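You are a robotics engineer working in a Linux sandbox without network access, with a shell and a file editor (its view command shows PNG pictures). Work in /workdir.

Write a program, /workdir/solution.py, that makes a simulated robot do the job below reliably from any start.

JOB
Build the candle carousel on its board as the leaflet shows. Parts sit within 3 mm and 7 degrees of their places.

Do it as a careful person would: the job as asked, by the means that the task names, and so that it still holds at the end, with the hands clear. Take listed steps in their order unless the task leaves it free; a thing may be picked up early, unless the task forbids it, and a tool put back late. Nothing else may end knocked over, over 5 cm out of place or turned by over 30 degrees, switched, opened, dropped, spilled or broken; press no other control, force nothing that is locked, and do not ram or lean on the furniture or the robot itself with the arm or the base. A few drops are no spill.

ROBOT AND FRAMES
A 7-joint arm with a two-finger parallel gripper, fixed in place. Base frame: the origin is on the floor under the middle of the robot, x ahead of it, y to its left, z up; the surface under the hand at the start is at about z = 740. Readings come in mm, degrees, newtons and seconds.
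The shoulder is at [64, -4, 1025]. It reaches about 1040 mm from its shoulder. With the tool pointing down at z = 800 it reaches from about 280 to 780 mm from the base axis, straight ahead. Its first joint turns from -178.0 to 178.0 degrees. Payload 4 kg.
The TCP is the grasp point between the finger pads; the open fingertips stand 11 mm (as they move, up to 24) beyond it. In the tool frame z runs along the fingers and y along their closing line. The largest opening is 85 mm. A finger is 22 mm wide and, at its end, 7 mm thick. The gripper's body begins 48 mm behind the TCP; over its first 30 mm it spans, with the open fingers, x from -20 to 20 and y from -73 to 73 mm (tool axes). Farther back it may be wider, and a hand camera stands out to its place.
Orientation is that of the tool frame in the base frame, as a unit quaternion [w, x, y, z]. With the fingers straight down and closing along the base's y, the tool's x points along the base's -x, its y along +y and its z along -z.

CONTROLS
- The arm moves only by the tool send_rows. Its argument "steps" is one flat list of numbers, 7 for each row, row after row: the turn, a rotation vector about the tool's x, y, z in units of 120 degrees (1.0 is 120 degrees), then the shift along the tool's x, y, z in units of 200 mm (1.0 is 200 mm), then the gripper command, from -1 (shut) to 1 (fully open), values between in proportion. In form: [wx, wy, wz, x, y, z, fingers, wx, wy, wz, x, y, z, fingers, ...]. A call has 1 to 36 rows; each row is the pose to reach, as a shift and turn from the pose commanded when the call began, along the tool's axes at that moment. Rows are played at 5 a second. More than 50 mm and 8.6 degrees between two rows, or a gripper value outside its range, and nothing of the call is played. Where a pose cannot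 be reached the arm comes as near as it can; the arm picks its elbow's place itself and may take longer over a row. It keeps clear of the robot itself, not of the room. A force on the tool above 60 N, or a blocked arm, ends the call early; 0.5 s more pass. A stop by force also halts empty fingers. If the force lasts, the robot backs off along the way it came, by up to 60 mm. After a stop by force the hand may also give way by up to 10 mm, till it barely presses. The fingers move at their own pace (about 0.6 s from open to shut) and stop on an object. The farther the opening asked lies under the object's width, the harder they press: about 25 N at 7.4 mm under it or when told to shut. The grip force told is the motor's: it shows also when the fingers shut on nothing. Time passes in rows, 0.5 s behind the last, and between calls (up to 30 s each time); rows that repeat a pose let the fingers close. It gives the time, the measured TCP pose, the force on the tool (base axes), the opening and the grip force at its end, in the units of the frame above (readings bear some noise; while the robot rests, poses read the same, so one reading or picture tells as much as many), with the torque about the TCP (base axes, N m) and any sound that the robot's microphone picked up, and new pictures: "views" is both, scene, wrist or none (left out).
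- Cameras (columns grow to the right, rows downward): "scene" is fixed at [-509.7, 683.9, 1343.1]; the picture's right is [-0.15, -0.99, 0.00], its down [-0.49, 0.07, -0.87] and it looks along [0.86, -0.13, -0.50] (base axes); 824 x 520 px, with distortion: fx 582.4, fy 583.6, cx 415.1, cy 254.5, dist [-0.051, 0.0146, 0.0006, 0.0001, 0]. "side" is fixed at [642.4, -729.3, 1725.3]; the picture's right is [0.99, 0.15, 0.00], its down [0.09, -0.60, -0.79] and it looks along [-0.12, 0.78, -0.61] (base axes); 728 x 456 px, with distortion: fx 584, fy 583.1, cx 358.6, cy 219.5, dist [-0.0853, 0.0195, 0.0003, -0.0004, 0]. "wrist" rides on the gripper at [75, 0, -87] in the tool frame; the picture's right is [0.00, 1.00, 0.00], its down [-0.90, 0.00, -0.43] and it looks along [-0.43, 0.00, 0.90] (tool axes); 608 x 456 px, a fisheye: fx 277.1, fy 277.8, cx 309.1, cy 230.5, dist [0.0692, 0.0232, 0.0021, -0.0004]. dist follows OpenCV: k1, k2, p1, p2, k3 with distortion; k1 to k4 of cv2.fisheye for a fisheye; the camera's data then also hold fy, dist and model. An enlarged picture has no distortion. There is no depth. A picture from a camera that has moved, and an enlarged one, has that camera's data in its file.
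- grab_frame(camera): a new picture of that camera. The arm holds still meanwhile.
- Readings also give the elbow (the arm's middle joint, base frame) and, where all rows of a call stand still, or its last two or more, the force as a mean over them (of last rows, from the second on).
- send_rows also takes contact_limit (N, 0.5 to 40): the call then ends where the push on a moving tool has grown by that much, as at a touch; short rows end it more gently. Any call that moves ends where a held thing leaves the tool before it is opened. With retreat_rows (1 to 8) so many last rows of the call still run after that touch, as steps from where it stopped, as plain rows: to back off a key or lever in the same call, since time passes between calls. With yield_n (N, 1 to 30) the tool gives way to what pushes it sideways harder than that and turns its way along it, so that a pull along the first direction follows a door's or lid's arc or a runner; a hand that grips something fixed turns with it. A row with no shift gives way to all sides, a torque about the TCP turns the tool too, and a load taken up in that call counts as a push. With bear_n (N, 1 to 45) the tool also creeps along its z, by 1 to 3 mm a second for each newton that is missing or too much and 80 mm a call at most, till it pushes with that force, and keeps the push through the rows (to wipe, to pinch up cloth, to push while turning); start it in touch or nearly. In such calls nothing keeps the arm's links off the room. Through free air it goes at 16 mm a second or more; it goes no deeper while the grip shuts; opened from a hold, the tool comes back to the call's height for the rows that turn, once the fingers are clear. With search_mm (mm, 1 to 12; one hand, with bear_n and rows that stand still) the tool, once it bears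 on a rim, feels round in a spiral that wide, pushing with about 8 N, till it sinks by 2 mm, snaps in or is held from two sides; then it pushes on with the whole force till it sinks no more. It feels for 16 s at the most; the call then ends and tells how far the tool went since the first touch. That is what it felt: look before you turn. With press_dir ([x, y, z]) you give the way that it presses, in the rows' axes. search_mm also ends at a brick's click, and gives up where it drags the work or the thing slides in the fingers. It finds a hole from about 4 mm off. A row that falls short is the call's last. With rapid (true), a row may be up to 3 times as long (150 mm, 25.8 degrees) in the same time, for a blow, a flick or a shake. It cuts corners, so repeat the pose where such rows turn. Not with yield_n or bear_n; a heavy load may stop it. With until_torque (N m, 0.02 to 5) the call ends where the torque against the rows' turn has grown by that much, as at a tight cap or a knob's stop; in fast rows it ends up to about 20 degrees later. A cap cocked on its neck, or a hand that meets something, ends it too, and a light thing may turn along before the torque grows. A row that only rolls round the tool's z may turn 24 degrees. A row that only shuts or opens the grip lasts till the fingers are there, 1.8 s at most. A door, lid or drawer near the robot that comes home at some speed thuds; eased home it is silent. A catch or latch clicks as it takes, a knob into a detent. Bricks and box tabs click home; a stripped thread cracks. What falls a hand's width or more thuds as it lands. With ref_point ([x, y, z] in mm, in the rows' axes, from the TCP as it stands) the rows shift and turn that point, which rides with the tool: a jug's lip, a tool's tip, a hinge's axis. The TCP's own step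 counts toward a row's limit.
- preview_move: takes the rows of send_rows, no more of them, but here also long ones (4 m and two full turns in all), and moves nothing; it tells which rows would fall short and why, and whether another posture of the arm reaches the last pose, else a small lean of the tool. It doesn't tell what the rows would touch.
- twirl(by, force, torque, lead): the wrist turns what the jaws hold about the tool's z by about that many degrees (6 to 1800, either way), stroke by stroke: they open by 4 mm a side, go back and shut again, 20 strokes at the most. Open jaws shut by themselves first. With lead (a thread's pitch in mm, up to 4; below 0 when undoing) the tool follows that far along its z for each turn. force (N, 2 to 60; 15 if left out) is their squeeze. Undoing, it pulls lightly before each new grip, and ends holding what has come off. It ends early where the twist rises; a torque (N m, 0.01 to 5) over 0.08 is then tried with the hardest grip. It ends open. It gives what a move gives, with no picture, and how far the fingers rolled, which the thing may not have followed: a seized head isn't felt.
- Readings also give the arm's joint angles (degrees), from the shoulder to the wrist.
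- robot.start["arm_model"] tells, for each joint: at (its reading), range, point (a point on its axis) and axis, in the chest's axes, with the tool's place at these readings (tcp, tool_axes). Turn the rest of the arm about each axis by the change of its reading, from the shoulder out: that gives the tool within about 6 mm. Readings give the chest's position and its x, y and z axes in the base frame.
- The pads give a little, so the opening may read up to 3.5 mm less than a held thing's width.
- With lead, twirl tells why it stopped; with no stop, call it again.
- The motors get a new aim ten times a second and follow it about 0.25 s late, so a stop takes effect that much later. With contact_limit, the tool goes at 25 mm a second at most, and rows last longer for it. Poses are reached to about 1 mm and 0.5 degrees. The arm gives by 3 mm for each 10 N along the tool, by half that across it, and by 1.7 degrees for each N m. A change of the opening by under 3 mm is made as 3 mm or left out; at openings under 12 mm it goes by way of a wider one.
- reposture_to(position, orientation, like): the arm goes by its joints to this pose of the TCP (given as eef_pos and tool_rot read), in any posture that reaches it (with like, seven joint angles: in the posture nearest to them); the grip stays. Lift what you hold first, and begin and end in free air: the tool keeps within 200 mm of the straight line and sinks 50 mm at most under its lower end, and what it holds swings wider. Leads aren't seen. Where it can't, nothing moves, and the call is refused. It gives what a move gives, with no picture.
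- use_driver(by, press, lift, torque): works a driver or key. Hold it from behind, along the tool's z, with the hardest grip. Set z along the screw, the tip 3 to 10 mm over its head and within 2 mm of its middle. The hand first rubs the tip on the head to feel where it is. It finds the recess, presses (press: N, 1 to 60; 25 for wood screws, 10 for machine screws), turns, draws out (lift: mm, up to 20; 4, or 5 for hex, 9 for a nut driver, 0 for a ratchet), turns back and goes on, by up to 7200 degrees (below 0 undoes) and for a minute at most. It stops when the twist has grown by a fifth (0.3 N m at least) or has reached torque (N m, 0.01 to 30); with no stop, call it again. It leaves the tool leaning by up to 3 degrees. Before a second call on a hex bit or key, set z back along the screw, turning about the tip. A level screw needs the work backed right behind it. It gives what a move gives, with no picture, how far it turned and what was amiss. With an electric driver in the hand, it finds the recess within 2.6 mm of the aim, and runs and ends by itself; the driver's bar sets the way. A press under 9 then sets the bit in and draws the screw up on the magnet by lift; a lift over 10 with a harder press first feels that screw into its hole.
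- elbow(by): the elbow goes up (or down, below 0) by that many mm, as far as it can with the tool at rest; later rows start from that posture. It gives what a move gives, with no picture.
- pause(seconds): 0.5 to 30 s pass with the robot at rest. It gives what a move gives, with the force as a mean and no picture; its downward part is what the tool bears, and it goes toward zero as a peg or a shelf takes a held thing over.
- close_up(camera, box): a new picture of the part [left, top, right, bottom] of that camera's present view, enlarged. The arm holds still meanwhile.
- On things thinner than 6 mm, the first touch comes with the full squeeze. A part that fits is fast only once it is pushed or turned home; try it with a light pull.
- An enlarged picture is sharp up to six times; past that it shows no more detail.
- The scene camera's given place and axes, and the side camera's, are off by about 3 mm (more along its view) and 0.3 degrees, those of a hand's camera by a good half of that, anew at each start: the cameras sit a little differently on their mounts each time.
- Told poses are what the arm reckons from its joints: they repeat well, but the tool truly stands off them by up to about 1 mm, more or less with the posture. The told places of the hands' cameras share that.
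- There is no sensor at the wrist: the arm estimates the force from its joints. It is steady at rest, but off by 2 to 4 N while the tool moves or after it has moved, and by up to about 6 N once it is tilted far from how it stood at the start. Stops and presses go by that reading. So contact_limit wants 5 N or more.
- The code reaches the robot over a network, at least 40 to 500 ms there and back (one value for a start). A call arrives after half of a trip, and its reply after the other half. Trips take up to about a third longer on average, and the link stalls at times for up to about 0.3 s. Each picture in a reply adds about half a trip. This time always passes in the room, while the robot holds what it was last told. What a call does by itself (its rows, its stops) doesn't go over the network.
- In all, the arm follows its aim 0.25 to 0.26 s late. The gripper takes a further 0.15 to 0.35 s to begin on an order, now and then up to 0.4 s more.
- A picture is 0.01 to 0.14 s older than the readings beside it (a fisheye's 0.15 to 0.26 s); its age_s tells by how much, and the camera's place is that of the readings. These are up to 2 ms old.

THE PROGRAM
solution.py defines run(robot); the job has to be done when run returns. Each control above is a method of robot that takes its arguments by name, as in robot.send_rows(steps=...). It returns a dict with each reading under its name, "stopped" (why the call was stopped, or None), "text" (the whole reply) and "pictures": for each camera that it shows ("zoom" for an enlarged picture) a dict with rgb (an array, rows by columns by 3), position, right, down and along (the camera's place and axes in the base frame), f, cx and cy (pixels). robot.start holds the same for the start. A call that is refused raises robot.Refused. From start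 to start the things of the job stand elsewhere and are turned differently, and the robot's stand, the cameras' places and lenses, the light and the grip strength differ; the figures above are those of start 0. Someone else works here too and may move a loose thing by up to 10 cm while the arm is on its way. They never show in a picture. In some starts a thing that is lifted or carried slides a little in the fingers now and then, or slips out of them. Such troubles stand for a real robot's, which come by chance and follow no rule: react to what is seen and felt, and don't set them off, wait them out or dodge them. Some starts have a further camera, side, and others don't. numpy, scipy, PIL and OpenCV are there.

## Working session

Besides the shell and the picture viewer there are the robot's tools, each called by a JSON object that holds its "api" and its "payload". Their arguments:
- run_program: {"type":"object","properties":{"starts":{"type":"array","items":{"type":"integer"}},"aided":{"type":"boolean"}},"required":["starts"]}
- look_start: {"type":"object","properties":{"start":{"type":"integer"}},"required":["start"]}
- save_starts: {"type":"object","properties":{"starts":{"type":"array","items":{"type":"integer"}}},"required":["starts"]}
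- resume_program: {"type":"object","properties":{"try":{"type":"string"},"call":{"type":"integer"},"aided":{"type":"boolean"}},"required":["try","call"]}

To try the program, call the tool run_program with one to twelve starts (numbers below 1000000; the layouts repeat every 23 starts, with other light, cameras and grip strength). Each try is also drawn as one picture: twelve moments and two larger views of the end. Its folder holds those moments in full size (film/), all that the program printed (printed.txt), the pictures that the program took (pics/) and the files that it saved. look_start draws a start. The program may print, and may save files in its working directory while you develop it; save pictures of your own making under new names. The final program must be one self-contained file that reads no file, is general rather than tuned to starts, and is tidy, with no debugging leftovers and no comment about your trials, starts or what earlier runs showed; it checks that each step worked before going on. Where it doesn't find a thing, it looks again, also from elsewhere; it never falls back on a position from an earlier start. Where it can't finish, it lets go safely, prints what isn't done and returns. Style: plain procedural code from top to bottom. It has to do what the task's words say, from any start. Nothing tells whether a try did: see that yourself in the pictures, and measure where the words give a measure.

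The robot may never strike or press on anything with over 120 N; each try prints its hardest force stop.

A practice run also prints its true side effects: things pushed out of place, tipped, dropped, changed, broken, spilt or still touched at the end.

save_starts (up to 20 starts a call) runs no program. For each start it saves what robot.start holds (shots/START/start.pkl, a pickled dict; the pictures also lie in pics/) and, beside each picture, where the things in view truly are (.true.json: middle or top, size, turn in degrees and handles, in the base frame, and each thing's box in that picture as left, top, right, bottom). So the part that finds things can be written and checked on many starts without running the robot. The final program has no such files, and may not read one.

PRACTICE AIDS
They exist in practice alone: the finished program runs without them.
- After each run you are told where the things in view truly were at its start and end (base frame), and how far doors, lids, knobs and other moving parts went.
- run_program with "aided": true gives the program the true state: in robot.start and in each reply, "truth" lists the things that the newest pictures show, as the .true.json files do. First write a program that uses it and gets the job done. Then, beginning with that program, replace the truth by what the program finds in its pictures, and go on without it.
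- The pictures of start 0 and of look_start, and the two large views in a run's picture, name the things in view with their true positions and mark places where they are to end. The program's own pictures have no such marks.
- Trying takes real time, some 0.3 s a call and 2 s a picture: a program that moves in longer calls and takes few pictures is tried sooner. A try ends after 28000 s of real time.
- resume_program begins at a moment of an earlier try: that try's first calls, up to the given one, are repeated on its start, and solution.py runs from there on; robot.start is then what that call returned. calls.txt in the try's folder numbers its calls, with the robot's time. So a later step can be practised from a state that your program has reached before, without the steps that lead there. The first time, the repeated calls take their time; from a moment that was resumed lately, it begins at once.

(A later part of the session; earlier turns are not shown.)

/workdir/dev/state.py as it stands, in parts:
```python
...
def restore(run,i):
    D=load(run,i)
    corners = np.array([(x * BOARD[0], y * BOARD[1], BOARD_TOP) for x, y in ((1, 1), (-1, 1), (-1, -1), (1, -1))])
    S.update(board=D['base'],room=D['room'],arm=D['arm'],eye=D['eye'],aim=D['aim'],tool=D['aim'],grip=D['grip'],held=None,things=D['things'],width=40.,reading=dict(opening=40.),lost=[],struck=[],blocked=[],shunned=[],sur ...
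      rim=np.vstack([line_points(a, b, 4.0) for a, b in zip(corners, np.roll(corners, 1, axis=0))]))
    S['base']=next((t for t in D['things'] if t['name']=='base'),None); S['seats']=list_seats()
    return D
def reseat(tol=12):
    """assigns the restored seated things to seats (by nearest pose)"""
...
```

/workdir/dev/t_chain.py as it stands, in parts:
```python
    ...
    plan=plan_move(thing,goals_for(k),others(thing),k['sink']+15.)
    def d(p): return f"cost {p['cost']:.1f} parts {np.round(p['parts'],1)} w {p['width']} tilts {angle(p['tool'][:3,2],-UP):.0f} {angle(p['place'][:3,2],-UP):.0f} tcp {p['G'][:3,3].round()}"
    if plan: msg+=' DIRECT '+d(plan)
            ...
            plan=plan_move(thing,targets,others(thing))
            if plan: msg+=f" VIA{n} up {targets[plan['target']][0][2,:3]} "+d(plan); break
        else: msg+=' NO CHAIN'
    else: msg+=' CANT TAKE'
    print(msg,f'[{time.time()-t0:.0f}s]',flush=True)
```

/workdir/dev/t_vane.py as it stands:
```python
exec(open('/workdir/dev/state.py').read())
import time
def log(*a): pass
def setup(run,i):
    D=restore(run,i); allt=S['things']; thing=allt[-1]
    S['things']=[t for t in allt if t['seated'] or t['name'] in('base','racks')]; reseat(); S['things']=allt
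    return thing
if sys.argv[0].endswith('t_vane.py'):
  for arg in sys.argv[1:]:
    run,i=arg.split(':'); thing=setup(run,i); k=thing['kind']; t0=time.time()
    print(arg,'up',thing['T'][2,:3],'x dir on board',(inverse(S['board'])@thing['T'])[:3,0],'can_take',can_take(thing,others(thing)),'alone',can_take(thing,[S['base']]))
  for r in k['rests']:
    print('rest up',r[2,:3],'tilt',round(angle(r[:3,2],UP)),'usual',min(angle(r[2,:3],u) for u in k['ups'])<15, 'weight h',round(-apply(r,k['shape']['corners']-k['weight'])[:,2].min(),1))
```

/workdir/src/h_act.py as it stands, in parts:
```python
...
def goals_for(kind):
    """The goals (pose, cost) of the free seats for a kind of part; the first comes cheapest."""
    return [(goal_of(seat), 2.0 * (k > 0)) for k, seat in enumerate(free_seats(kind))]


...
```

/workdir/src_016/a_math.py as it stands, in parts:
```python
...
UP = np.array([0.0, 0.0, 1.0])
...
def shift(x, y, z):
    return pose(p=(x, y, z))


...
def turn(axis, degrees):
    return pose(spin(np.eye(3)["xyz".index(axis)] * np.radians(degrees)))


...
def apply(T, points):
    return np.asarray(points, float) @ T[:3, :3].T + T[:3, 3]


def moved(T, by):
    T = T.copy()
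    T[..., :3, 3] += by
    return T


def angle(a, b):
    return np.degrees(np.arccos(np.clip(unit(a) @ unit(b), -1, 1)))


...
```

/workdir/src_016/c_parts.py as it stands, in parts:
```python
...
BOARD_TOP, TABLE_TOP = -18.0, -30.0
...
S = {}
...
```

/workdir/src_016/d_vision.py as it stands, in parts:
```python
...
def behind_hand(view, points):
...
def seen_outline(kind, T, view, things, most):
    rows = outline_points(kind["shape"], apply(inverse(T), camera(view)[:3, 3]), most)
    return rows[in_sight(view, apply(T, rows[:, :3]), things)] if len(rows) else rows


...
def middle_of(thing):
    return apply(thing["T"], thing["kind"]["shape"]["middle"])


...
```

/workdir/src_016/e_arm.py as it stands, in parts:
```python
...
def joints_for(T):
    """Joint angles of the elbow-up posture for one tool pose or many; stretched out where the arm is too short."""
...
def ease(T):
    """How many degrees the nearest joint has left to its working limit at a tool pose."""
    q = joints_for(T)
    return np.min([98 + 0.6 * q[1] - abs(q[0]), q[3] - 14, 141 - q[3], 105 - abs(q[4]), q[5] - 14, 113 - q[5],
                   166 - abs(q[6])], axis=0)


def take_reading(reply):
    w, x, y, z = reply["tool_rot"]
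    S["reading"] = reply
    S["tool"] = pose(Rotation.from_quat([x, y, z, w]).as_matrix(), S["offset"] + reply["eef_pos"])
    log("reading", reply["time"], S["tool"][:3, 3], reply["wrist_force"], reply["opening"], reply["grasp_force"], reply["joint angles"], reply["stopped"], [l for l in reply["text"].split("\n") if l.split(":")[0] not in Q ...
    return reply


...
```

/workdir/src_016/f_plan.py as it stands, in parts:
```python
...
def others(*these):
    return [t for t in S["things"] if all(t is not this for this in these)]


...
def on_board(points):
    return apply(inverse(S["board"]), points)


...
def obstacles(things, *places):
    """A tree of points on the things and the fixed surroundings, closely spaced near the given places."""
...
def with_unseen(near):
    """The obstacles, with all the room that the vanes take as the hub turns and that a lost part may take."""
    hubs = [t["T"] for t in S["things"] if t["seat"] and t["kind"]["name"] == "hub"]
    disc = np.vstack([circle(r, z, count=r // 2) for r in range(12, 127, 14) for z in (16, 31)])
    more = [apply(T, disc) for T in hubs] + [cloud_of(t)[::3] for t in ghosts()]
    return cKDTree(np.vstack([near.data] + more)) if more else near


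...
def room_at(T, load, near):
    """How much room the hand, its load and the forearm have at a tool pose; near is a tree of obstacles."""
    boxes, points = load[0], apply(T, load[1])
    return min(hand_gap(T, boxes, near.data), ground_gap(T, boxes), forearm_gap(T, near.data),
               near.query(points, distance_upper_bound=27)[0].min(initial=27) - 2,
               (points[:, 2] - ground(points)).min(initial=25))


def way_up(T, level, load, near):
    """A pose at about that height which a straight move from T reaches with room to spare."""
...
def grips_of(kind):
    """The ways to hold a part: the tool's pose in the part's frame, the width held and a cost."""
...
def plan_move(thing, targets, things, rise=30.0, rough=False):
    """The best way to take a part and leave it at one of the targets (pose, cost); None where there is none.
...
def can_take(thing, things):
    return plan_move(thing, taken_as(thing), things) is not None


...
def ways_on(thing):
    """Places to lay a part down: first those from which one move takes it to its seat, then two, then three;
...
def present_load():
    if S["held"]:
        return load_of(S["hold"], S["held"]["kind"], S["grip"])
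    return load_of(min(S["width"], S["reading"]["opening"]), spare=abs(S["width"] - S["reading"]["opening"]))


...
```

View /workdir/v/s.png

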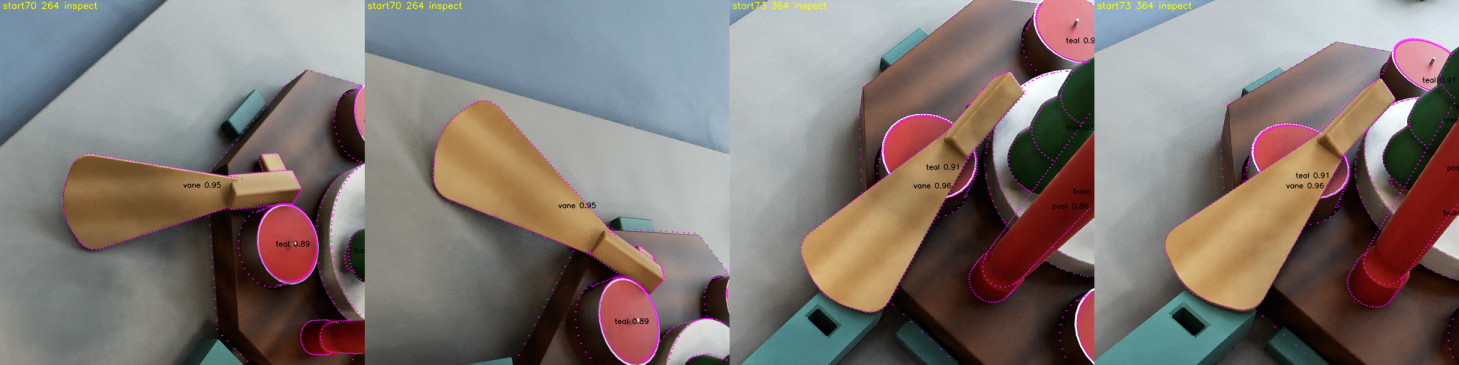

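```bash
cd /workdir && grep -E "^held vane|kept.*held|^plan vane|TROUBLE|^insert" runs/016_start73/log.txt | sed -n '/plan vane 8.22/,/plan vane 17.6/p' | paste -sd' ' | sed 's/ held vane/\nheld/g; s/ plan vane/\nPLAN/g; s/ insert/\ninsert/g; s/   kept//g' | cut -c1-170 | head -60; python dev/show.py 016_start73 238 239 241 253 255 257 284 286 f=0.55 c=4
```

```text
plan vane 8.22 (2.26, 0.8, 5.16) spare 10.0 tilts 30.01 60.23 tcp in part [28.83  0.   23.8 ]
held score 0.0 () tip moved [0. 0. 0.] [0. 0. 0.]  239 held
held score 0.0 () tip moved [0. 0. 0.] [0. 0. 0.]  241 held
held score 0.0 () tip moved [0. 0. 0.] [0. 0. 0.]  242 held TROUBLE the vane sits badly in the fingers
held score 0.0 () tip moved [0. 0. 0.] [0. 0. 0.]  243 held
PLAN 8.2 (2.26, 0.71, 5.23) spare 10.0 tilts 29.83 60.38 tcp in part [28.83  0.   23.8 ]
held score 0.0 (2.0,) tip moved [-0.03  0.58  5.99] [-0.23 -0.05 -0.04]  246 held
held score 0.0 () tip moved [0. 0. 0.] [0. 0. 0.]  248 held
held score 0.0 () tip moved [0. 0. 0.] [0. 0. 0.]  249 held TROUBLE the vane sits badly in the fingers
held score 0.0 () tip moved [0. 0. 0.] [0. 0. 0.]  250 held
PLAN 8.22 (2.26, 0.7, 5.26) spare 10.0 tilts 30.03 60.41 tcp in part [28.83  0.   23.8 ]
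held score 0.04 (3.0,) tip moved [4.96 0.6  1.85] [-0.23 -0.09  0.03]  253 held
held score 0.51 (9.0,) tip moved [ 3.51  0.39 -0.71] [ 0.05 20.7   0.19]  255 held
held score 0.52 (5.0,) tip moved [2.38 0.03 9.32] [0.01 3.74 0.12]  257 held
held score 0.64 (0.0,) tip moved [ 0.05 -0.34 -0.39] [ 0.18  0.09 -0.04]  259 held
insert vane (0.0, 0.0) height 4.15 force [2.3, -2.1, 3.3] side [ 0.85 -0.01]
held score 0.64 (0.0,) tip moved [-0.05 -0.03 -0.2 ] [ 0.01 -0.1  -0.02]  261 held
insert vane (0.0, 0.0) height 3.81 force [2.2, -3.7, 10.8] side [ 0.63 -0.85]
held score 0.64 (0.0,) tip moved [-0.05 -0.02 -0.2 ] [ 0.01 -0.08  0.01]  263 held
insert vane (0.0, 0.0) height 4.38 force [1.1, -4.5, 11.2] side [1.95 0.52]
held score 0.64 (0.0,) tip moved [-0.01  0.02 -0.08] [ 0.   -0.02  0.06]  265 held
insert vane (1.5, 0.0) height 4.55 force [3.1, -0.6, 2.5] side [0.32 0.21]
held score 0.64 (0.0,) tip moved [-0.01 -0.02 -0.14] [-0.   -0.03 -0.01]  267 held
insert vane (-1.5, 0.0) height 1.23 force [2.6, -1.8, 7.8] side [1.29 0.09]
PLAN 16.49 (1.54, 1.77, 13.18) spare 10.0 tilts 25.43 59.99 tcp in part [ 32.18 -23.69   6.  ]
held score 0.94 (0.0,) tip moved [-0.23 -0.4  -0.54] [-0.87  0.08  0.61]  272 held
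held score 0.94 (0.0,) tip moved [0.11 0.04 0.12] [-0.05 -0.03  0.14]  273 held
PLAN 8.89 (2.26, 1.0, 5.62) spare 10.0 tilts 30.19 60.78 tcp in part [28.83  0.   23.8 ]
held score 0.04 (5.0,) tip moved [-0.09 -0.2  11.72] [ 0.13 -0.18  0.01]  276 held
held score 0.0 () tip moved [0. 0. 0.] [0. 0. 0.]  278 held
held score 0.0 () tip moved [0. 0. 0.] [0. 0. 0.]  279 held TROUBLE the vane sits badly in the fingers
held score 0.02 (2.0,) tip moved [ 0.03 -0.16  6.19] [0.08 0.07 0.  ]  280 held
PLAN 8.57 (2.26, 1.03, 5.28) spare 10.0 tilts 30.13 60.81 tcp in part [28.83  0.   23.8 ]
held score 0.07 (5.0,) tip moved [-0.22  0.11 11.15] [-0.06 -0.44 -0.01]  283 held
held score 0.51 (9.0,) tip moved [ 3.93  0.23 -2.45] [-0.03 21.11 -0.01]  285 held
held score 0.64 (0.0,) tip moved [ 0.05 -0.11  0.21] [ 0.01  0.11 -0.16]  287 held
insert vane (0.0, 0.0) height 12.68 force [2.0, 0.6, 1.7] side [-0.28  0.96]
held score 0.64 (0.0,) tip moved [-0.02 -0.04  0.2 ] [ 0.01 -0.07 -0.1 ]  289 held
insert vane (0.0, 0.0) height 12.13 force [-0.5, 0.1, 1.6] side [-0.13  0.52]
held score 0.64 (0.0,) tip moved [ 0.02 -0.   -0.01] [ 0.01  0.04 -0.08]  291 held
insert vane (0.0, 0.0) height 12.37 force [2.6, -1.9, 2.4] side [-0.32  0.53]
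held score 0.64 (0.0,) tip moved [ 0.07  0.03 -0.1 ] [0.02 0.14 0.05]  293 held
insert vane (1.5, 0.0) height 12.68 force [-0.1, -2.3, 0.9] side [0.29 0.58]
held score 0.64 (0.0,) tip moved [ 0.01 -0.    0.05] [0.03 0.03 0.09]  295 held
insert vane (-1.5, 0.0) height 12.13 force [0.8, -1.7, 2.9] side [-0.99  0.94]
held score 0.64 (0.0,) tip moved [-0.01 -0.05  0.19] [ 0.01 -0.04 -0.08]  297 held
insert vane (0.0, 1.5) height 12.19 force [1.9, -2.3, -0.6] side [-0.25  0.48]
held score 0.64 (0.0,) tip moved [ 0.02 -0.01  0.01] [0.04 0.05 0.06]  299 held
insert vane (0.0, -1.5) height 12.01 force [0.5, -0.1, 2.4] side [-0.1   0.64] TROUBLE the vane does not go into its seat
held score 0.64 (0.0,) tip moved [ 0.04 -0.11 -0.09] [0.13 0.06 0.03]  300 held TROUBLE the vane is not where it was seen
PLAN 17.64 (2.63, 4.67, 10.35) spare 10.0 tilts 53.59 45.02 tcp in part [ 24.3    0.   -17.37]
```

View /workdir/v/s.png

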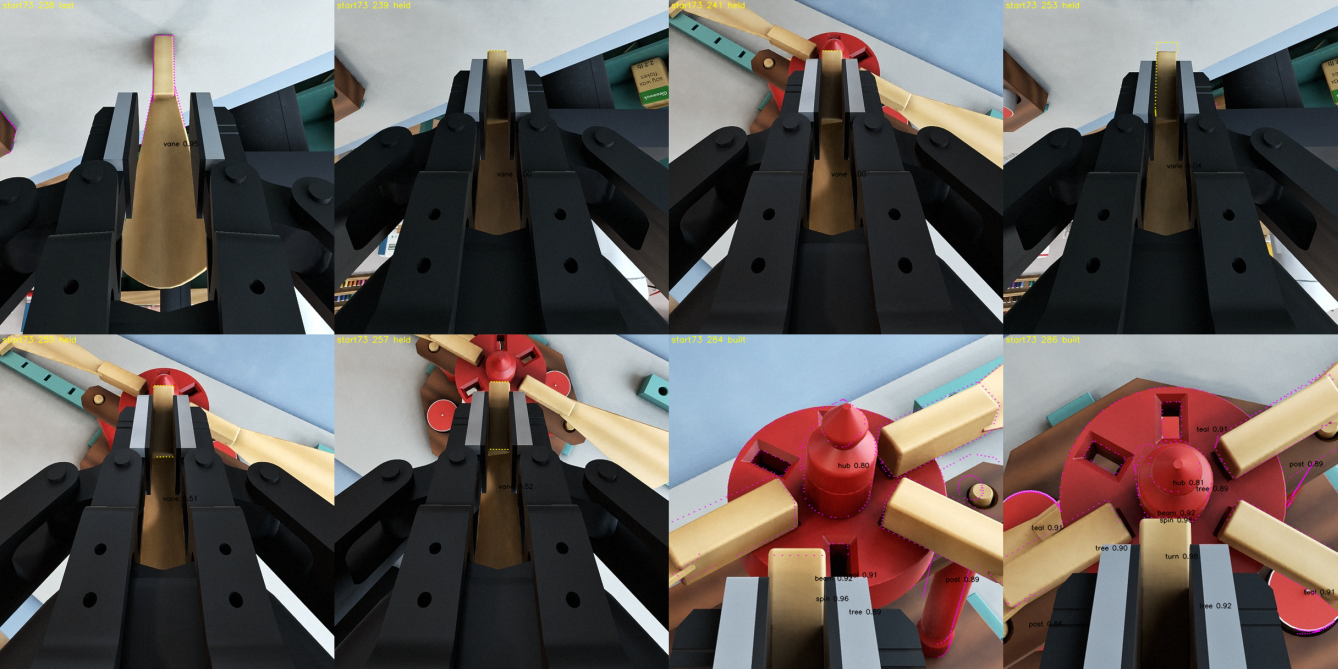

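```bash
cd /workdir && cat > /tmp/t2.py <<'EOF'
import sys; sys.argv=['x']
exec(open('/workdir/dev/t_vane.py').read().split("if sys.argv")[0])
D=restore('016_start73',239); S['lens']=None
for name,k in K.items():
    if 'holds' not in k: continue
    sparse=k['cloud'][::len(k['cloud'])//60+1]
    h=np.array([behind_hand(dict(told=g['G']@S['eye'],tool=g['G'],opening=g['width']),sparse).mean() for g in grips_of(k)])
    print(name,len(h),np.histogram(h,[0,.3,.5,.6,.7,.8,.9,1.01])[0])
for run,ids in (('016_start73',(239,272,310,312,138,206)),('016_start87',range(1,330,1))):
  out=[]
  for i in ids:
    f=glob.glob(f'/workdir/runs/{run}/keep/{i:03d}_held*')
    if not f: continue
    D=restore(run,i); t=D['things'][0]; v=D['views'][0]; k=t['kind']
    T=v['tool']@D['grip']; sparse=k['cloud'][::len(k['cloud'])//60+1]
    out.append((k['name'][:4],len(seen_outline(k,T,v,(),160)),round(behind_hand(v,apply(T,sparse)).mean(),2),round(t['score'],2)))
  last=None
  for o in out:
    if last is None or o[0]!=last[0] or abs(o[1]-last[1])>6: print(o[0],o[1],float(o[2]),float(o[3]),end='; ')
    last=o
  print()
EOF
python /tmp/t2.py
```

```text
hub 2416 [2227  115   51   23    0    0    0]
post 713 [554  85  59  15   0   0   0]
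tealight 475 [475   0   0   0   0   0   0]
tree 882 [858  21   3   0   0   0   0]
turntable 4912 [3143 1443  248   77    1    0    0]
beam 3993 [3049  622  179  132   11    0    0]
spindle 1452 [763  52 248  94 147 132  16]
vane 1092 [646 103 207  50  74  12   0]
vane 6 0.78 0.0; vane 99 0.19 0.94; vane 128 0.15 0.96; 
teal 124 0.09 0.91; turn 107 0.29 0.84; tree 119 0.09 0.85; tree 101 0.11 0.85; spin 90 0.14 0.95; tree 117 0.09 0.65; post 143 0.02 0.86; tree 147 0.0 0.86; tree 113 0.11 0.72; tree 134 0.05 0.89; post 143 0.02 0.79; post 102 0.1 0.83; beam 138 0.05 0.88; spin 135 0.07 0.96; hub 103 0.29 0.89; vane 126 0.15 0.97; vane 98 0.2 0.95; vane 42 0.54 0.87; vane 122 0.14 0.94; vane 6 0.76 0.0; vane 122 0.17 0.96; vane 42 0.53 0.86; 
```

```bash
cd /workdir && cat > dev/t_rests.py <<'EOF'
# every rest of every kind in open ground: which chain?
import sys; names=sys.argv[1:]; sys.argv=['x']
exec(open('/workdir/dev/t_vane.py').read().split("if sys.argv")[0])
def d(p): return f"cost {p['cost']:.1f} parts {np.round(p['parts'],1)} w {p['width']} tilts {angle(p['tool'][:3,2],-UP):.0f} {angle(p['place'][:3,2],-UP):.0f}"
for name in names:
    k=K[name]
    for rest in k['rests']:
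        D=restore('016_start73',264+6); S['things']=[t for t in S['things'] if t['seated'] or t['name'] in('base','racks')]; reseat()
        order=[s['kind']['name'] for s in S['seats']]; first=order.index(name)
        for s in S['seats'][first:]:
            if s['thing']: S['things']=others(s['thing']); s['thing']=None
        S['reading']={'opening':40.,'joint angles':[0]*7}
        T=turn('z',30)@rest@shift(*-k['shape']['middle']); T=moved(T,-apply(T,k['shape']['corners'])[:,2].min()*UP)
        thing=dict(kind=k,T=S['board']@moved(T,np.array([-230,-80,BOARD_TOP])),seat=None,tries=0,score=1,misses=0); S['things'].append(thing)
        t0=time.time(); msg=f"{name} up {rest[2,:3]}"
        plan=plan_move(thing,goals_for(k),others(thing),k['sink']+15.)
        if plan: msg+=' DIRECT '+d(plan)
        elif can_take(thing,others(thing)):
            for n,targets in enumerate(ways_on(thing)):
                plan=plan_move(thing,targets,others(thing))
                if plan: msg+=f" VIA{n} up {targets[plan['target']][0][2,:3]} "+d(plan); break
            else: msg+=' NO CHAIN'
        else: msg+=' CANT TAKE'
        print(msg,f'[{time.time()-t0:.0f}s]',flush=True)
EOF
timeout 550 python dev/t_rests.py tealight turntable tree post beam spindle hub vane
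```

```text
tealight up [1. 0. 0.] DIRECT cost 4.3 parts [1.3 2.1 0.9] w 37.8 tilts 60 30 [1s]
tealight up [-0. -0.  1.] DIRECT cost 0.8 parts [0.7 0.  0.1] w 37.8 tilts 0 0 [0s]
tealight up [ 0.  0. -1.] VIA0 up [1. 0. 0.] cost 9.7 parts [0.6 1.1 8. ] w 37.8 tilts 45 45 [2s]
turntable up [1. 0. 0.] DIRECT cost 3.0 parts [0.5 1.3 1.1] w 20 tilts 47 45 [1s]
turntable up [ 0.53  0.   -0.85] VIA0 up [ 1. -0.  0.] cost 8.7 parts [2.4 1.  5.3] w 16 tilts 43 15 [2s]
turntable up [-0. -0.  1.] DIRECT cost 0.3 parts [0.3 0.  0. ] w 20 tilts 0 0 [0s]
turntable up [ 0.  0. -1.] VIA0 up [ 1. -0.  0.] cost 9.8 parts [2.5 1.3 6.1] w 16 tilts 45 45 [2s]
tree up [-0. -0.  1.] DIRECT cost 0.9 parts [0.8 0.  0.1] w 22.6 tilts 0 0 [1s]
tree up [ 0.99  0.   -0.11] DIRECT cost 3.8 parts [1.  1.7 1.1] w 22.6 tilts 51 45 [0s]
post up [1. 0. 0.] DIRECT cost 3.8 parts [1.1 1.7 1.1] w 17.8 tilts 45 45 [1s]
post up [-0. -0.  1.] DIRECT cost 0.5 parts [0.5 0.  0. ] w 17.8 tilts 0 0 [0s]
post up [ 0.  0. -1.] VIA0 up [ 1. -0.  0.] cost 7.8 parts [1.1 1.3 5.4] w 17.8 tilts 45 45 [1s]
beam up [1. 0. 0.] DIRECT cost 2.5 parts [0.2 1.1 1.3] w 24 tilts 45 45 [4s]
beam up [0. 1. 0.] VIA3 up [-0.  1. -0.] cost 4.0 parts [1.7 0.2 2.1] w 11 tilts 0 0 [2s]
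beam up [-0. -0.  1.] DIRECT cost 0.8 parts [0.4 0.2 0.2] w 24 tilts 0 0 [0s]
spindle up [0.99 0.   0.11] DIRECT cost 2.5 parts [0.4 1.  1.1] w 8 tilts 38 45 [1s]
hub up [1. 0. 0.] DIRECT cost 3.1 parts [0.7 1.1 1.4] w 18 tilts 45 45 [1s]
hub up [ 0.78  0.   -0.63] VIA0 up [1. 0. 0.] cost 7.2 parts [0.5 1.4 5.3] w 18 tilts 39 0 [1s]
hub up [-0. -0.  1.] DIRECT cost 0.5 parts [0.3 0.  0.2] w 18 tilts 0 0 [0s]
vane up [1. 0. 0.] DIRECT cost 4.4 parts [1.9 1.1 1.4] w 9.8 tilts 45 46 [1s]
vane up [0.14 0.97 0.2 ] VIA0 up [ 1. -0. -0.] cost 12.1 parts [2.  1.  9.1] w 12 tilts 38 45 [4s]
vane up [ 0.13 -0.86 -0.5 ] VIA0 up [-0.13 -0.64  0.76] cost 8.9 parts [1.6 2.1 5.3] w 12 tilts 29 50 [5s]
vane up [ 0.1  -0.97  0.2 ] VIA0 up [-0.13 -0.64  0.76] cost 7.2 parts [1.6 0.4 5.3] w 12 tilts 24 50 [5s]
vane up [0.   0.52 0.85] DIRECT cost 3.1 parts [0.4 2.3 0.4] w 9.8 tilts 24 16 [1s]
vane up [-0.    0.21 -0.98] VIA0 up [ 1.  0. -0.] cost 12.5 parts [2.7 1.5 8.3] w 9.8 tilts 46 45 [4s]
vane up [ 0.   -0.88  0.48] VIA0 up [-0.13 -0.64  0.76] cost 8.8 parts [1.3 2.1 5.4] w 12 tilts 22 50 [5s]
vane up [-0.07  0.41 -0.91] VIA0 up [ 1.  0. -0.] cost 15.4 parts [2.3 4.7 8.4] w 9.8 tilts 49 45 [4s]
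vane up [-0.13 -0.64  0.76] DIRECT cost 3.9 parts [0.5 3.2 0.2] w 9.8 tilts 29 2 [0s]
```

```bash
cd /workdir && dev/lg 016_start83 | grep -B7 -A16 "DROP post" | cut -c1-150 | head -40; echo ....; dev/lg 016_start81 | grep -B3 -A22 "DROP post" | cut -c1-150 | grep -v "^built" | head -40
```

```text
inspect post [234.88 115.42 62.58] tilt 0.13 score 0.85 0.9 moved 0.73 #71
 stands [114.35 -301.13 4.5 ] tilt 0.13
plan post 0.53 (0.53, 0.0, 0.0) spare 10.0 tilts 0.13 0.01 tcp in part [-0. 0. 132.51]
last look post painted 0.89 share 0.9 moved 0.16 #72
held post score 0.86 (0.0,) tip moved [-0.22 -0.92 -0.15] [0.5 -0.12 0.2 ] #73
built base share 0.87 moved [-0.08 0.16 0.11] [-0. 0. 0.11] yaw 0.06 at [-0.15 0.25 0.18] tilt 0.01 #74
held post score 0.76 (0.0,) tip moved [0.07 -0.12 0.1 ] [0. 0.04 -0.06] #75
DROP post [-66. 0. 81.] tilt 0.37 t 663.1
insert post (0.0, 0.0) height 18.61 force [-0.4, 0.0, 1.8] side [4.42 2.4 ]
built base share 0.87 moved [0.04 -0.1 0.08] [-0. 0. -0.07] yaw -0.02 at [-0.06 0.3 0.26] tilt 0.01 #76
held post score 0.64 (2.0,) tip moved [-2.16 0.95 7.38] [-0.39 -1.03 -0. ] #77
insert post (0.0, 0.0) height 23.75 force [-2.2, 1.0, 2.4] side [7.32 1.91]
built base share 0.87 moved [0.07 0.21 0.02] [-0. 0. 0.01] yaw -0.01 at [-0.27 0.36 0.28] tilt 0.01 #78
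held post score 0.66 (4.0,) tip moved [-7.74 0.24 2.9 ] [-0.38 -1.28 0.15] #79
insert post (0.0, 0.0) height 8.58 force [-0.1, 0.2, 0.9] side [0.18 -0.24]
built base share 0.87 moved [0.03 0.04 0.01] [-0. 0. 0.01] yaw -0.0 at [-0.31 0.4 0.29] tilt 0.01 #80
held post score 0.76 (0.0,) tip moved [2.43 0. 0.48] [-0.04 1.1 0.08] #81
insert post (1.5, 0.0) height 20.43 force [-1.2, 0.6, 1.1] side [1.98 1.4 ]
built base share 0.91 moved [-0.12 -0.21 0.01] [-0. 0. -0.01] yaw -0.01 at [-0.1 0.27 0.3 ] tilt 0.01 #82
held post score 0.75 (0.0,) tip moved [-2.66 0.09 -0.03] [-0.08 -1.21 0.02] #83
insert post (-1.5, 0.0) height 8.06 force [0.1, 0.6, 2.0] side [0.72 0.34]
built base share 0.82 moved [-0.1 -0.02 0.01] [-0. 0. -0.06] yaw -0.06 at [-0.08 0.17 0.31] tilt 0.01 #84
held post score 0.75 (0.0,) tip moved [0.86 0.02 0.25] [0.02 0.39 0. ] #85
insert post (0.0, 1.5) height 20.25 force [-0.4, 1.3, 2.2] side [0.73 0.07]
....
plan post 0.54 (0.53, 0.01, 0.0) spare 10.0 tilts 0.12 0.02 tcp in part [-0. 0. 132.51]
last look post painted 0.89 share 0.9 moved 0.18 #69
held post score 0.89 (0.0,) tip moved [0.4 -0.36 0.79] [0.06 0.18 0.04] #70
DROP post [234. 115. 160.] tilt 0.07 t 501.9
TROUBLE the post has slipped out of the fingers
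in seat? post 0.01 3.16 #71
 scanned 0.9 0.91 -0.01
 turn share 0.9 by -0.24
seated post share 0.81 painted 0.9 yaw -0.19 #74
 stands [0.47 -0.12 0.39] tilt 0.28
 turn share 0.88 by -0.01
seated tree share 0.96 painted 0.93 yaw -0.97 #76
 stands [0.17 -0.04 -0.38] tilt 0.41
 turn share 0.9 by 0.07
seated tree share 0.85 painted 0.95 yaw -0.95 #78
 stands [0.25 0.26 -0.28] tilt 0.49
 turn share 0.9 by -0.1
seated tree share 0.89 painted 0.97 yaw -0.91 #80
 stands [0.42 0.07 -0.24] tilt 0.46
 turn share 0.9 by 0.02
--
plan post 0.54 (0.53, 0.01, 0.0) spare 10.0 tilts 0.1 0.02 tcp in part [-0. 0. 132.51]
last look post painted 0.9 share 0.89 moved 0.33 #88
held post score 0.89 (0.0,) tip moved [0.36 0.62 0.77] [-0.39 0.17 -0.11] #89
DROP post [-65. -1. 85.] tilt 0.08 t 573.1
held post score 0.74 (5.0,) tip moved [5.66 -0.83 13. ] [0.29 2.53 -0.02] #91
held post score 0.76 (0.0,) tip moved [-0.09 -0.07 0.13] [0.12 -0.03 -0.05] #93
insert post (0.0, 0.0) height 19.14 force [1.3, -1.3, 1.3] side [2.73 2.78]
held post score 0.69 (1.0,) tip moved [-6.33 0.3 -0.86] [-0.14 -2.83 -0.53] #95
insert post (0.0, 0.0) height 19.71 force [-0.4, 0.1, 0.4] side [0.73 0.52]
held post score 0.8 (0.0,) tip moved [-1.27 0.08 -0.4 ] [-0.05 -0.57 -0.18] #97
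insert post (0.0, 0.0) height 7.54 force [-1.2, 0.0, 0.6] side [-0.66 -0.28]
held post score 0.8 (0.0,) tip moved [3.6 -0.03 -0.32] [0.01 1.62 -0.16] #99
insert post (1.5, 0.0) height 20.61 force [0.0, -0.8, 0.9] side [0.76 0.34]
held post score 0.74 (0.0,) tip moved [0.08 0.03 0.05] [-0.01 0.03 -0.08] #101
insert post (-1.5, 0.0) height 20.53 force [0.5, -0.4, -0.1] side [3.7 3.31]
held post score 0.7 (1.0,) tip moved [-5.08 -0.82 0.31] [0.39 -2.35 -0.49] #103
insert post (0.0, 1.5) height 20.24 force [-0.2, -1.4, 0.0] side [1.74 1.48]
held post score 0.81 (0.0,) tip moved [-2.77 0.6 0.2 ] [-0.28 -1.28 -0.11] #105
```

```bash
cd /workdir && grep -n -m1 -B14 -A3 "TROUBLE no clear" runs/016_start83/log.txt | cut -c1-200; echo ....; grep -n -m1 -B12 -A22 "TROUBLE the hand was stopped" runs/016_start79/log.txt | cut -c1-250
```

```text
2448-   aim error [0.9 0.7 0.9] 0.24 31 {}
2449-last look vane painted 0.97 share 0.97 moved 0.67
2450-   kept 214 last
2451-reading 1587.4 [570.28 198.9  833.  ] [-0.9, 2.4, 0.9] 20.0 0.0 [25.9, 59.6, 4.6, 52.0, 2.0, 88.9, -25.1] None []
2452-   aim error [1.2 0.1 1.1] 0.27 3 {}
2453-reading 1590.2 [560.08 191.2  798.2 ] [-1.1, -0.3, 2.1] 20.0 0.0 [25.8, 60.2, 4.5, 57.8, 2.1, 82.6, -25.3] None []
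2454-   aim error [1.7 0.3 1. ] 0.28 10 {'contact_limit': 10}
2455-reading 1592.1 [559.58 191.2  798.7 ] [-2.8, -0.2, 3.0] 11.1 39.7 [25.8, 60.1, 4.4, 57.9, 2.3, 82.6, -24.9] None []
2456-   aim error [1.2 0.3 1.5] 0.27 3 {}
2457-reading 1594.6 [560.08 191.6  830.3 ] [-0.3, 0.7, 0.5] 0.0 32.1 [25.7, 57.7, 4.5, 56.8, 2.2, 85.8, -24.9] stopped in row 9: the held thing left the tool; the commanded pose is now the measured on
2458-   aim error [1.7 0.7 3.1] 0.41 9 {}
2459-TROUBLE the vane has slipped out of the fingers
2460-reading 1596.2 [560.18 191.7  830.4 ] [-0.5, 0.6, 0.5] 40.0 0.0 [25.7, 57.8, 4.4, 56.6, 2.2, 86.0, -24.8] None []
2461-   aim error [1.8 0.8 3.2] 0.33 2 {}
2462:TROUBLE no clear way for the hand
2463-TROUBLE no clear way for the hand
2464-TROUBLE no clear way for the hand
2465-TROUBLE no clear way for the hand
....
2373-   aim error [0.3 0.3 0.8] 0.3 3 {}
2374-reading 1591.5 [149.73 470.5  820.7 ] [0.5, -2.1, -0.7] 9.9 19.6 [73.5, 37.6, 17.8, 113.3, -66.3, 43.6, -133.9] None []
2375-   aim error [-0.2  0.5  0.9] 0.35 9 {}
2376-held vane score 0.96 (0.0,) tip moved [ 0.07 -0.48  0.68] [-0.03  0.43 -0.18]
2377-   kept 247 held
2378-   lookout 0.13 [np.float64(0.25), np.float64(0.1), np.float64(0.18), np.float64(0.2), np.float64(0.12), np.float64(0.21), np.float64(0.61), np.float64(0.62)]
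2379-travel [149.92 470.04 819.85] [ 498.66  333.98 1030.2 ] 1044.85 [ 31.48  26.81   0.    76.07 -10.95  67.59  46.82]
2380-reading 1595.4 [  54.93  514.4  1001.  ] [-0.6, -2.0, -1.0] 9.9 20.3 [97.4, 21.0, 29.8, 99.7, -45.5, 56.8, -175.4] None ["out of reach, approached as far as the arm can: row 10 (row 10: the arm would meet the robot's body; short by 16.0 mm and 0
2381-   aim error [-345.4   89.7  -42.7] 157.89 33 {}
2382-reading 1596.5 [  55.13  514.4  1001.  ] [-0.4, -1.7, -0.9] 9.9 20.1 [97.3, 20.9, 29.8, 99.8, -45.5, 56.7, -175.4] None ['out of reach, approached as far as the arm can: row 1']
2383-reading 1597.8 [  55.13  514.4  1000.9 ] [-0.3, -1.7, -0.9] 9.9 19.7 [97.3, 20.9, 29.8, 99.8, -45.5, 56.7, -175.4] None []
2384-   aim error [ 0.6  0.1 -1. ] 0.35 2 {}
2385:TROUBLE the hand was stopped on its way
2386-travel [  54.5   514.29 1001.89] [115.82 476.42 812.4 ] 812.4 [100.22  57.53   0.    72.01  27.36  81.68 -61.98]
2387-reading 1600.8 [  53.93  514.4  1000.7 ] [1.3, -1.7, -0.6] 9.9 19.8 [97.5, 20.9, 29.8, 99.8, -45.5, 56.6, -175.5] None ["out of reach, approached as far as the arm can: row 1 (row 1: the arm would meet the robot's body; short by 9.0 mm and 0.0 d
2388-   aim error [-36.8  42.8 179.5] 156.6 25 {}
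2389-reading 1602.0 [  54.03  514.4  1000.9 ] [1.3, -1.7, -0.6] 9.9 20.1 [97.5, 20.9, 29.8, 99.8, -45.5, 56.6, -175.5] None ['out of reach, approached as far as the arm can: row 1']
2390-reading 1603.2 [  54.03  514.4  1000.8 ] [1.3, -1.8, -0.6] 9.9 19.7 [97.5, 20.9, 29.8, 99.8, -45.5, 56.6, -175.5] None []
2391-   aim error [ 0.4 -0.3 -1.1] 0.35 2 {}
2392-TROUBLE the hand was stopped on its way
2393-travel [  53.59  514.71 1001.89] [136.21 450.27 812.38] 812.38 [105.75  43.27   0.   109.96  58.02  48.57 -58.98]
2394-reading 1606.4 [  54.03  514.4  1000.9 ] [1.3, -1.8, -0.6] 9.9 19.9 [97.5, 20.9, 29.8, 99.8, -45.5, 56.6, -175.5] None ["out of reach, approached as far as the arm can: row 1 (row 1: the arm would meet the robot's body; short by 10.0 mm and 0.0 
2395-   aim error [-55.9  89.  171.7] 156.7 25 {}
2396-reading 1607.5 [  54.03  514.4  1000.9 ] [1.3, -1.8, -0.6] 9.9 20.3 [97.5, 20.9, 29.8, 99.8, -45.5, 56.6, -175.5] None ['out of reach, approached as far as the arm can: row 1']
2397-reading 1608.8 [  54.03  514.4  1000.9 ] [1.3, -1.8, -0.6] 9.9 19.9 [97.5, 20.9, 29.8, 99.8, -45.5, 56.6, -175.5] None []
2398-   aim error [ 0.4 -0.3 -1. ] 0.35 2 {}
2399-TROUBLE the hand was stopped on its way
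2400-reading 1616.8 [ 54.73 514.2  859.9 ] [0.0, -1.6, -0.6] 9.9 19.9 [89.6, 33.4, 19.9, 110.6, -64.4, 41.0, -151.4] None []
2401-   aim error [ 1.1 -0.5 -1.2] 0.2 36 {'contact_limit': 6}
2402-reading 1622.3 [ 54.43 515.1  778.5 ] [-0.1, -2.3, 0.3] 9.9 19.9 [84.2, 43.3, 12.5, 112.7, -79.5, 34.2, -133.6] stopped in row 23: the force on the tool changed by as much as was asked; the commanded pose now lies on the row's line, as far along
2403-   aim error [ 0.8  0.4 38.3] 0.18 31 {'contact_limit': 6}
2404-reading 1624.2 [ 54.23 515.2  778.5 ] [-0.2, -2.3, 0.1] 17.9 0.2 [84.2, 43.3, 12.5, 112.7, -79.5, 34.2, -133.5] None []
2405-   aim error [ 0.6  0.5 -0.1] 0.2 3 {}
2406-reading 1626.7 [ 70.13 498.7  817.7 ] [0.5, -1.3, -1.2] 17.9 0.1 [83.6, 37.5, 15.3, 114.2, -72.0, 37.4, -139.2] None []
2407-   aim error [ 0.8 -0.1  0. ] 0.2 8 {}
```

```bash
cd /workdir && cat > /tmp/t3.py <<'EOF'
import sys; sys.argv=['x']
exec(open('/workdir/dev/t_vane.py').read().split("if sys.argv")[0])
D=restore('016_start79',247)
A=D['aim']; print('start',joints_for(A),ease(A))
for p in ([54.9,514.4,1001],[45,520,1044]):
    T=A.copy(); T[:3,3]=p; print(p,joints_for(T),ease(T))
thing=setup('016_start83',214); S['things']=others(thing)
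print(on_board(middle_of(thing)))
A=S['aim'].copy(); A[:3,3]=[558.4,190.9,827.2]; S['aim']=S['tool']=A; S['width']=40.; S['reading']={'opening':40.,'joint angles':[25.7,57.8,4.4,56.6,2.2,86,-24.8]}
K['vane']['lifted']=True
near=obstacles(others(),A[:3,3]); wide=with_unseen(near); load=present_load()
print('room',room_at(A,load,near),room_at(A,load,wide),'ease',ease(A),'tilt',angle(A[:3,2],-UP), on_board(A[:3,3]))
for level in np.arange(830,1250,50):
    a,b=way_up(A,level,load,wide),way_up(A,level,load,near)
    print(level,None if a is None else (on_board(a[:3,3]).round(),round(room_at(a,load,wide))),None if b is None else (on_board(b[:3,3]).round(),round(room_at(b,load,wide))))
EOF
python /tmp/t3.py; grep -h "would meet" runs/01[3-6]_*/log.txt | sed 's/.*\] [0-9.]* [0-9.]* \[/[/' | cut -c1-62 | sort | uniq | head -20
```

```text
start [  61.02   37.12    0.    112.79  -56.63   34.84 -141.45] 20.844027391093142
[54.9, 514.4, 1001] [ 75.52  19.77   0.    99.   -33.79  50.15 174.64] -8.638376175122715
[45, 520, 1044] [ 77.01  17.68   0.    93.44 -30.49  55.92 168.1 ] -2.104942239257923
[-124.92   83.3    -1.12]
room 18.51141082529295 -0.17422645774375667 ease 27.012404884444763 tilt 21.534470831669193 [-130.85   53.9    56.98]
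830 (array([-131.,   54.,   60.]), -1) (array([-131.,   54.,   60.]), -1)
880 (array([-186.,   77.,  110.]), 16) (array([-131.,   54.,  110.]), -21)
930 None (array([-140.,   77.,  160.]), -5)
980 None (array([-149.,   76.,  210.]), 6)
1030 None None
1080 None None
1130 None None
1180 None None
1230 None None
[114.9, -1.6, 9.0, 112.3, 43.0, 72.1, 52.1] None ["out of reac
[97.4, 21.0, 29.8, 99.7, -45.5, 56.8, -175.4] None ["out of re
[97.5, 20.9, 29.8, 99.8, -45.5, 56.6, -175.5] None ["out of re
```

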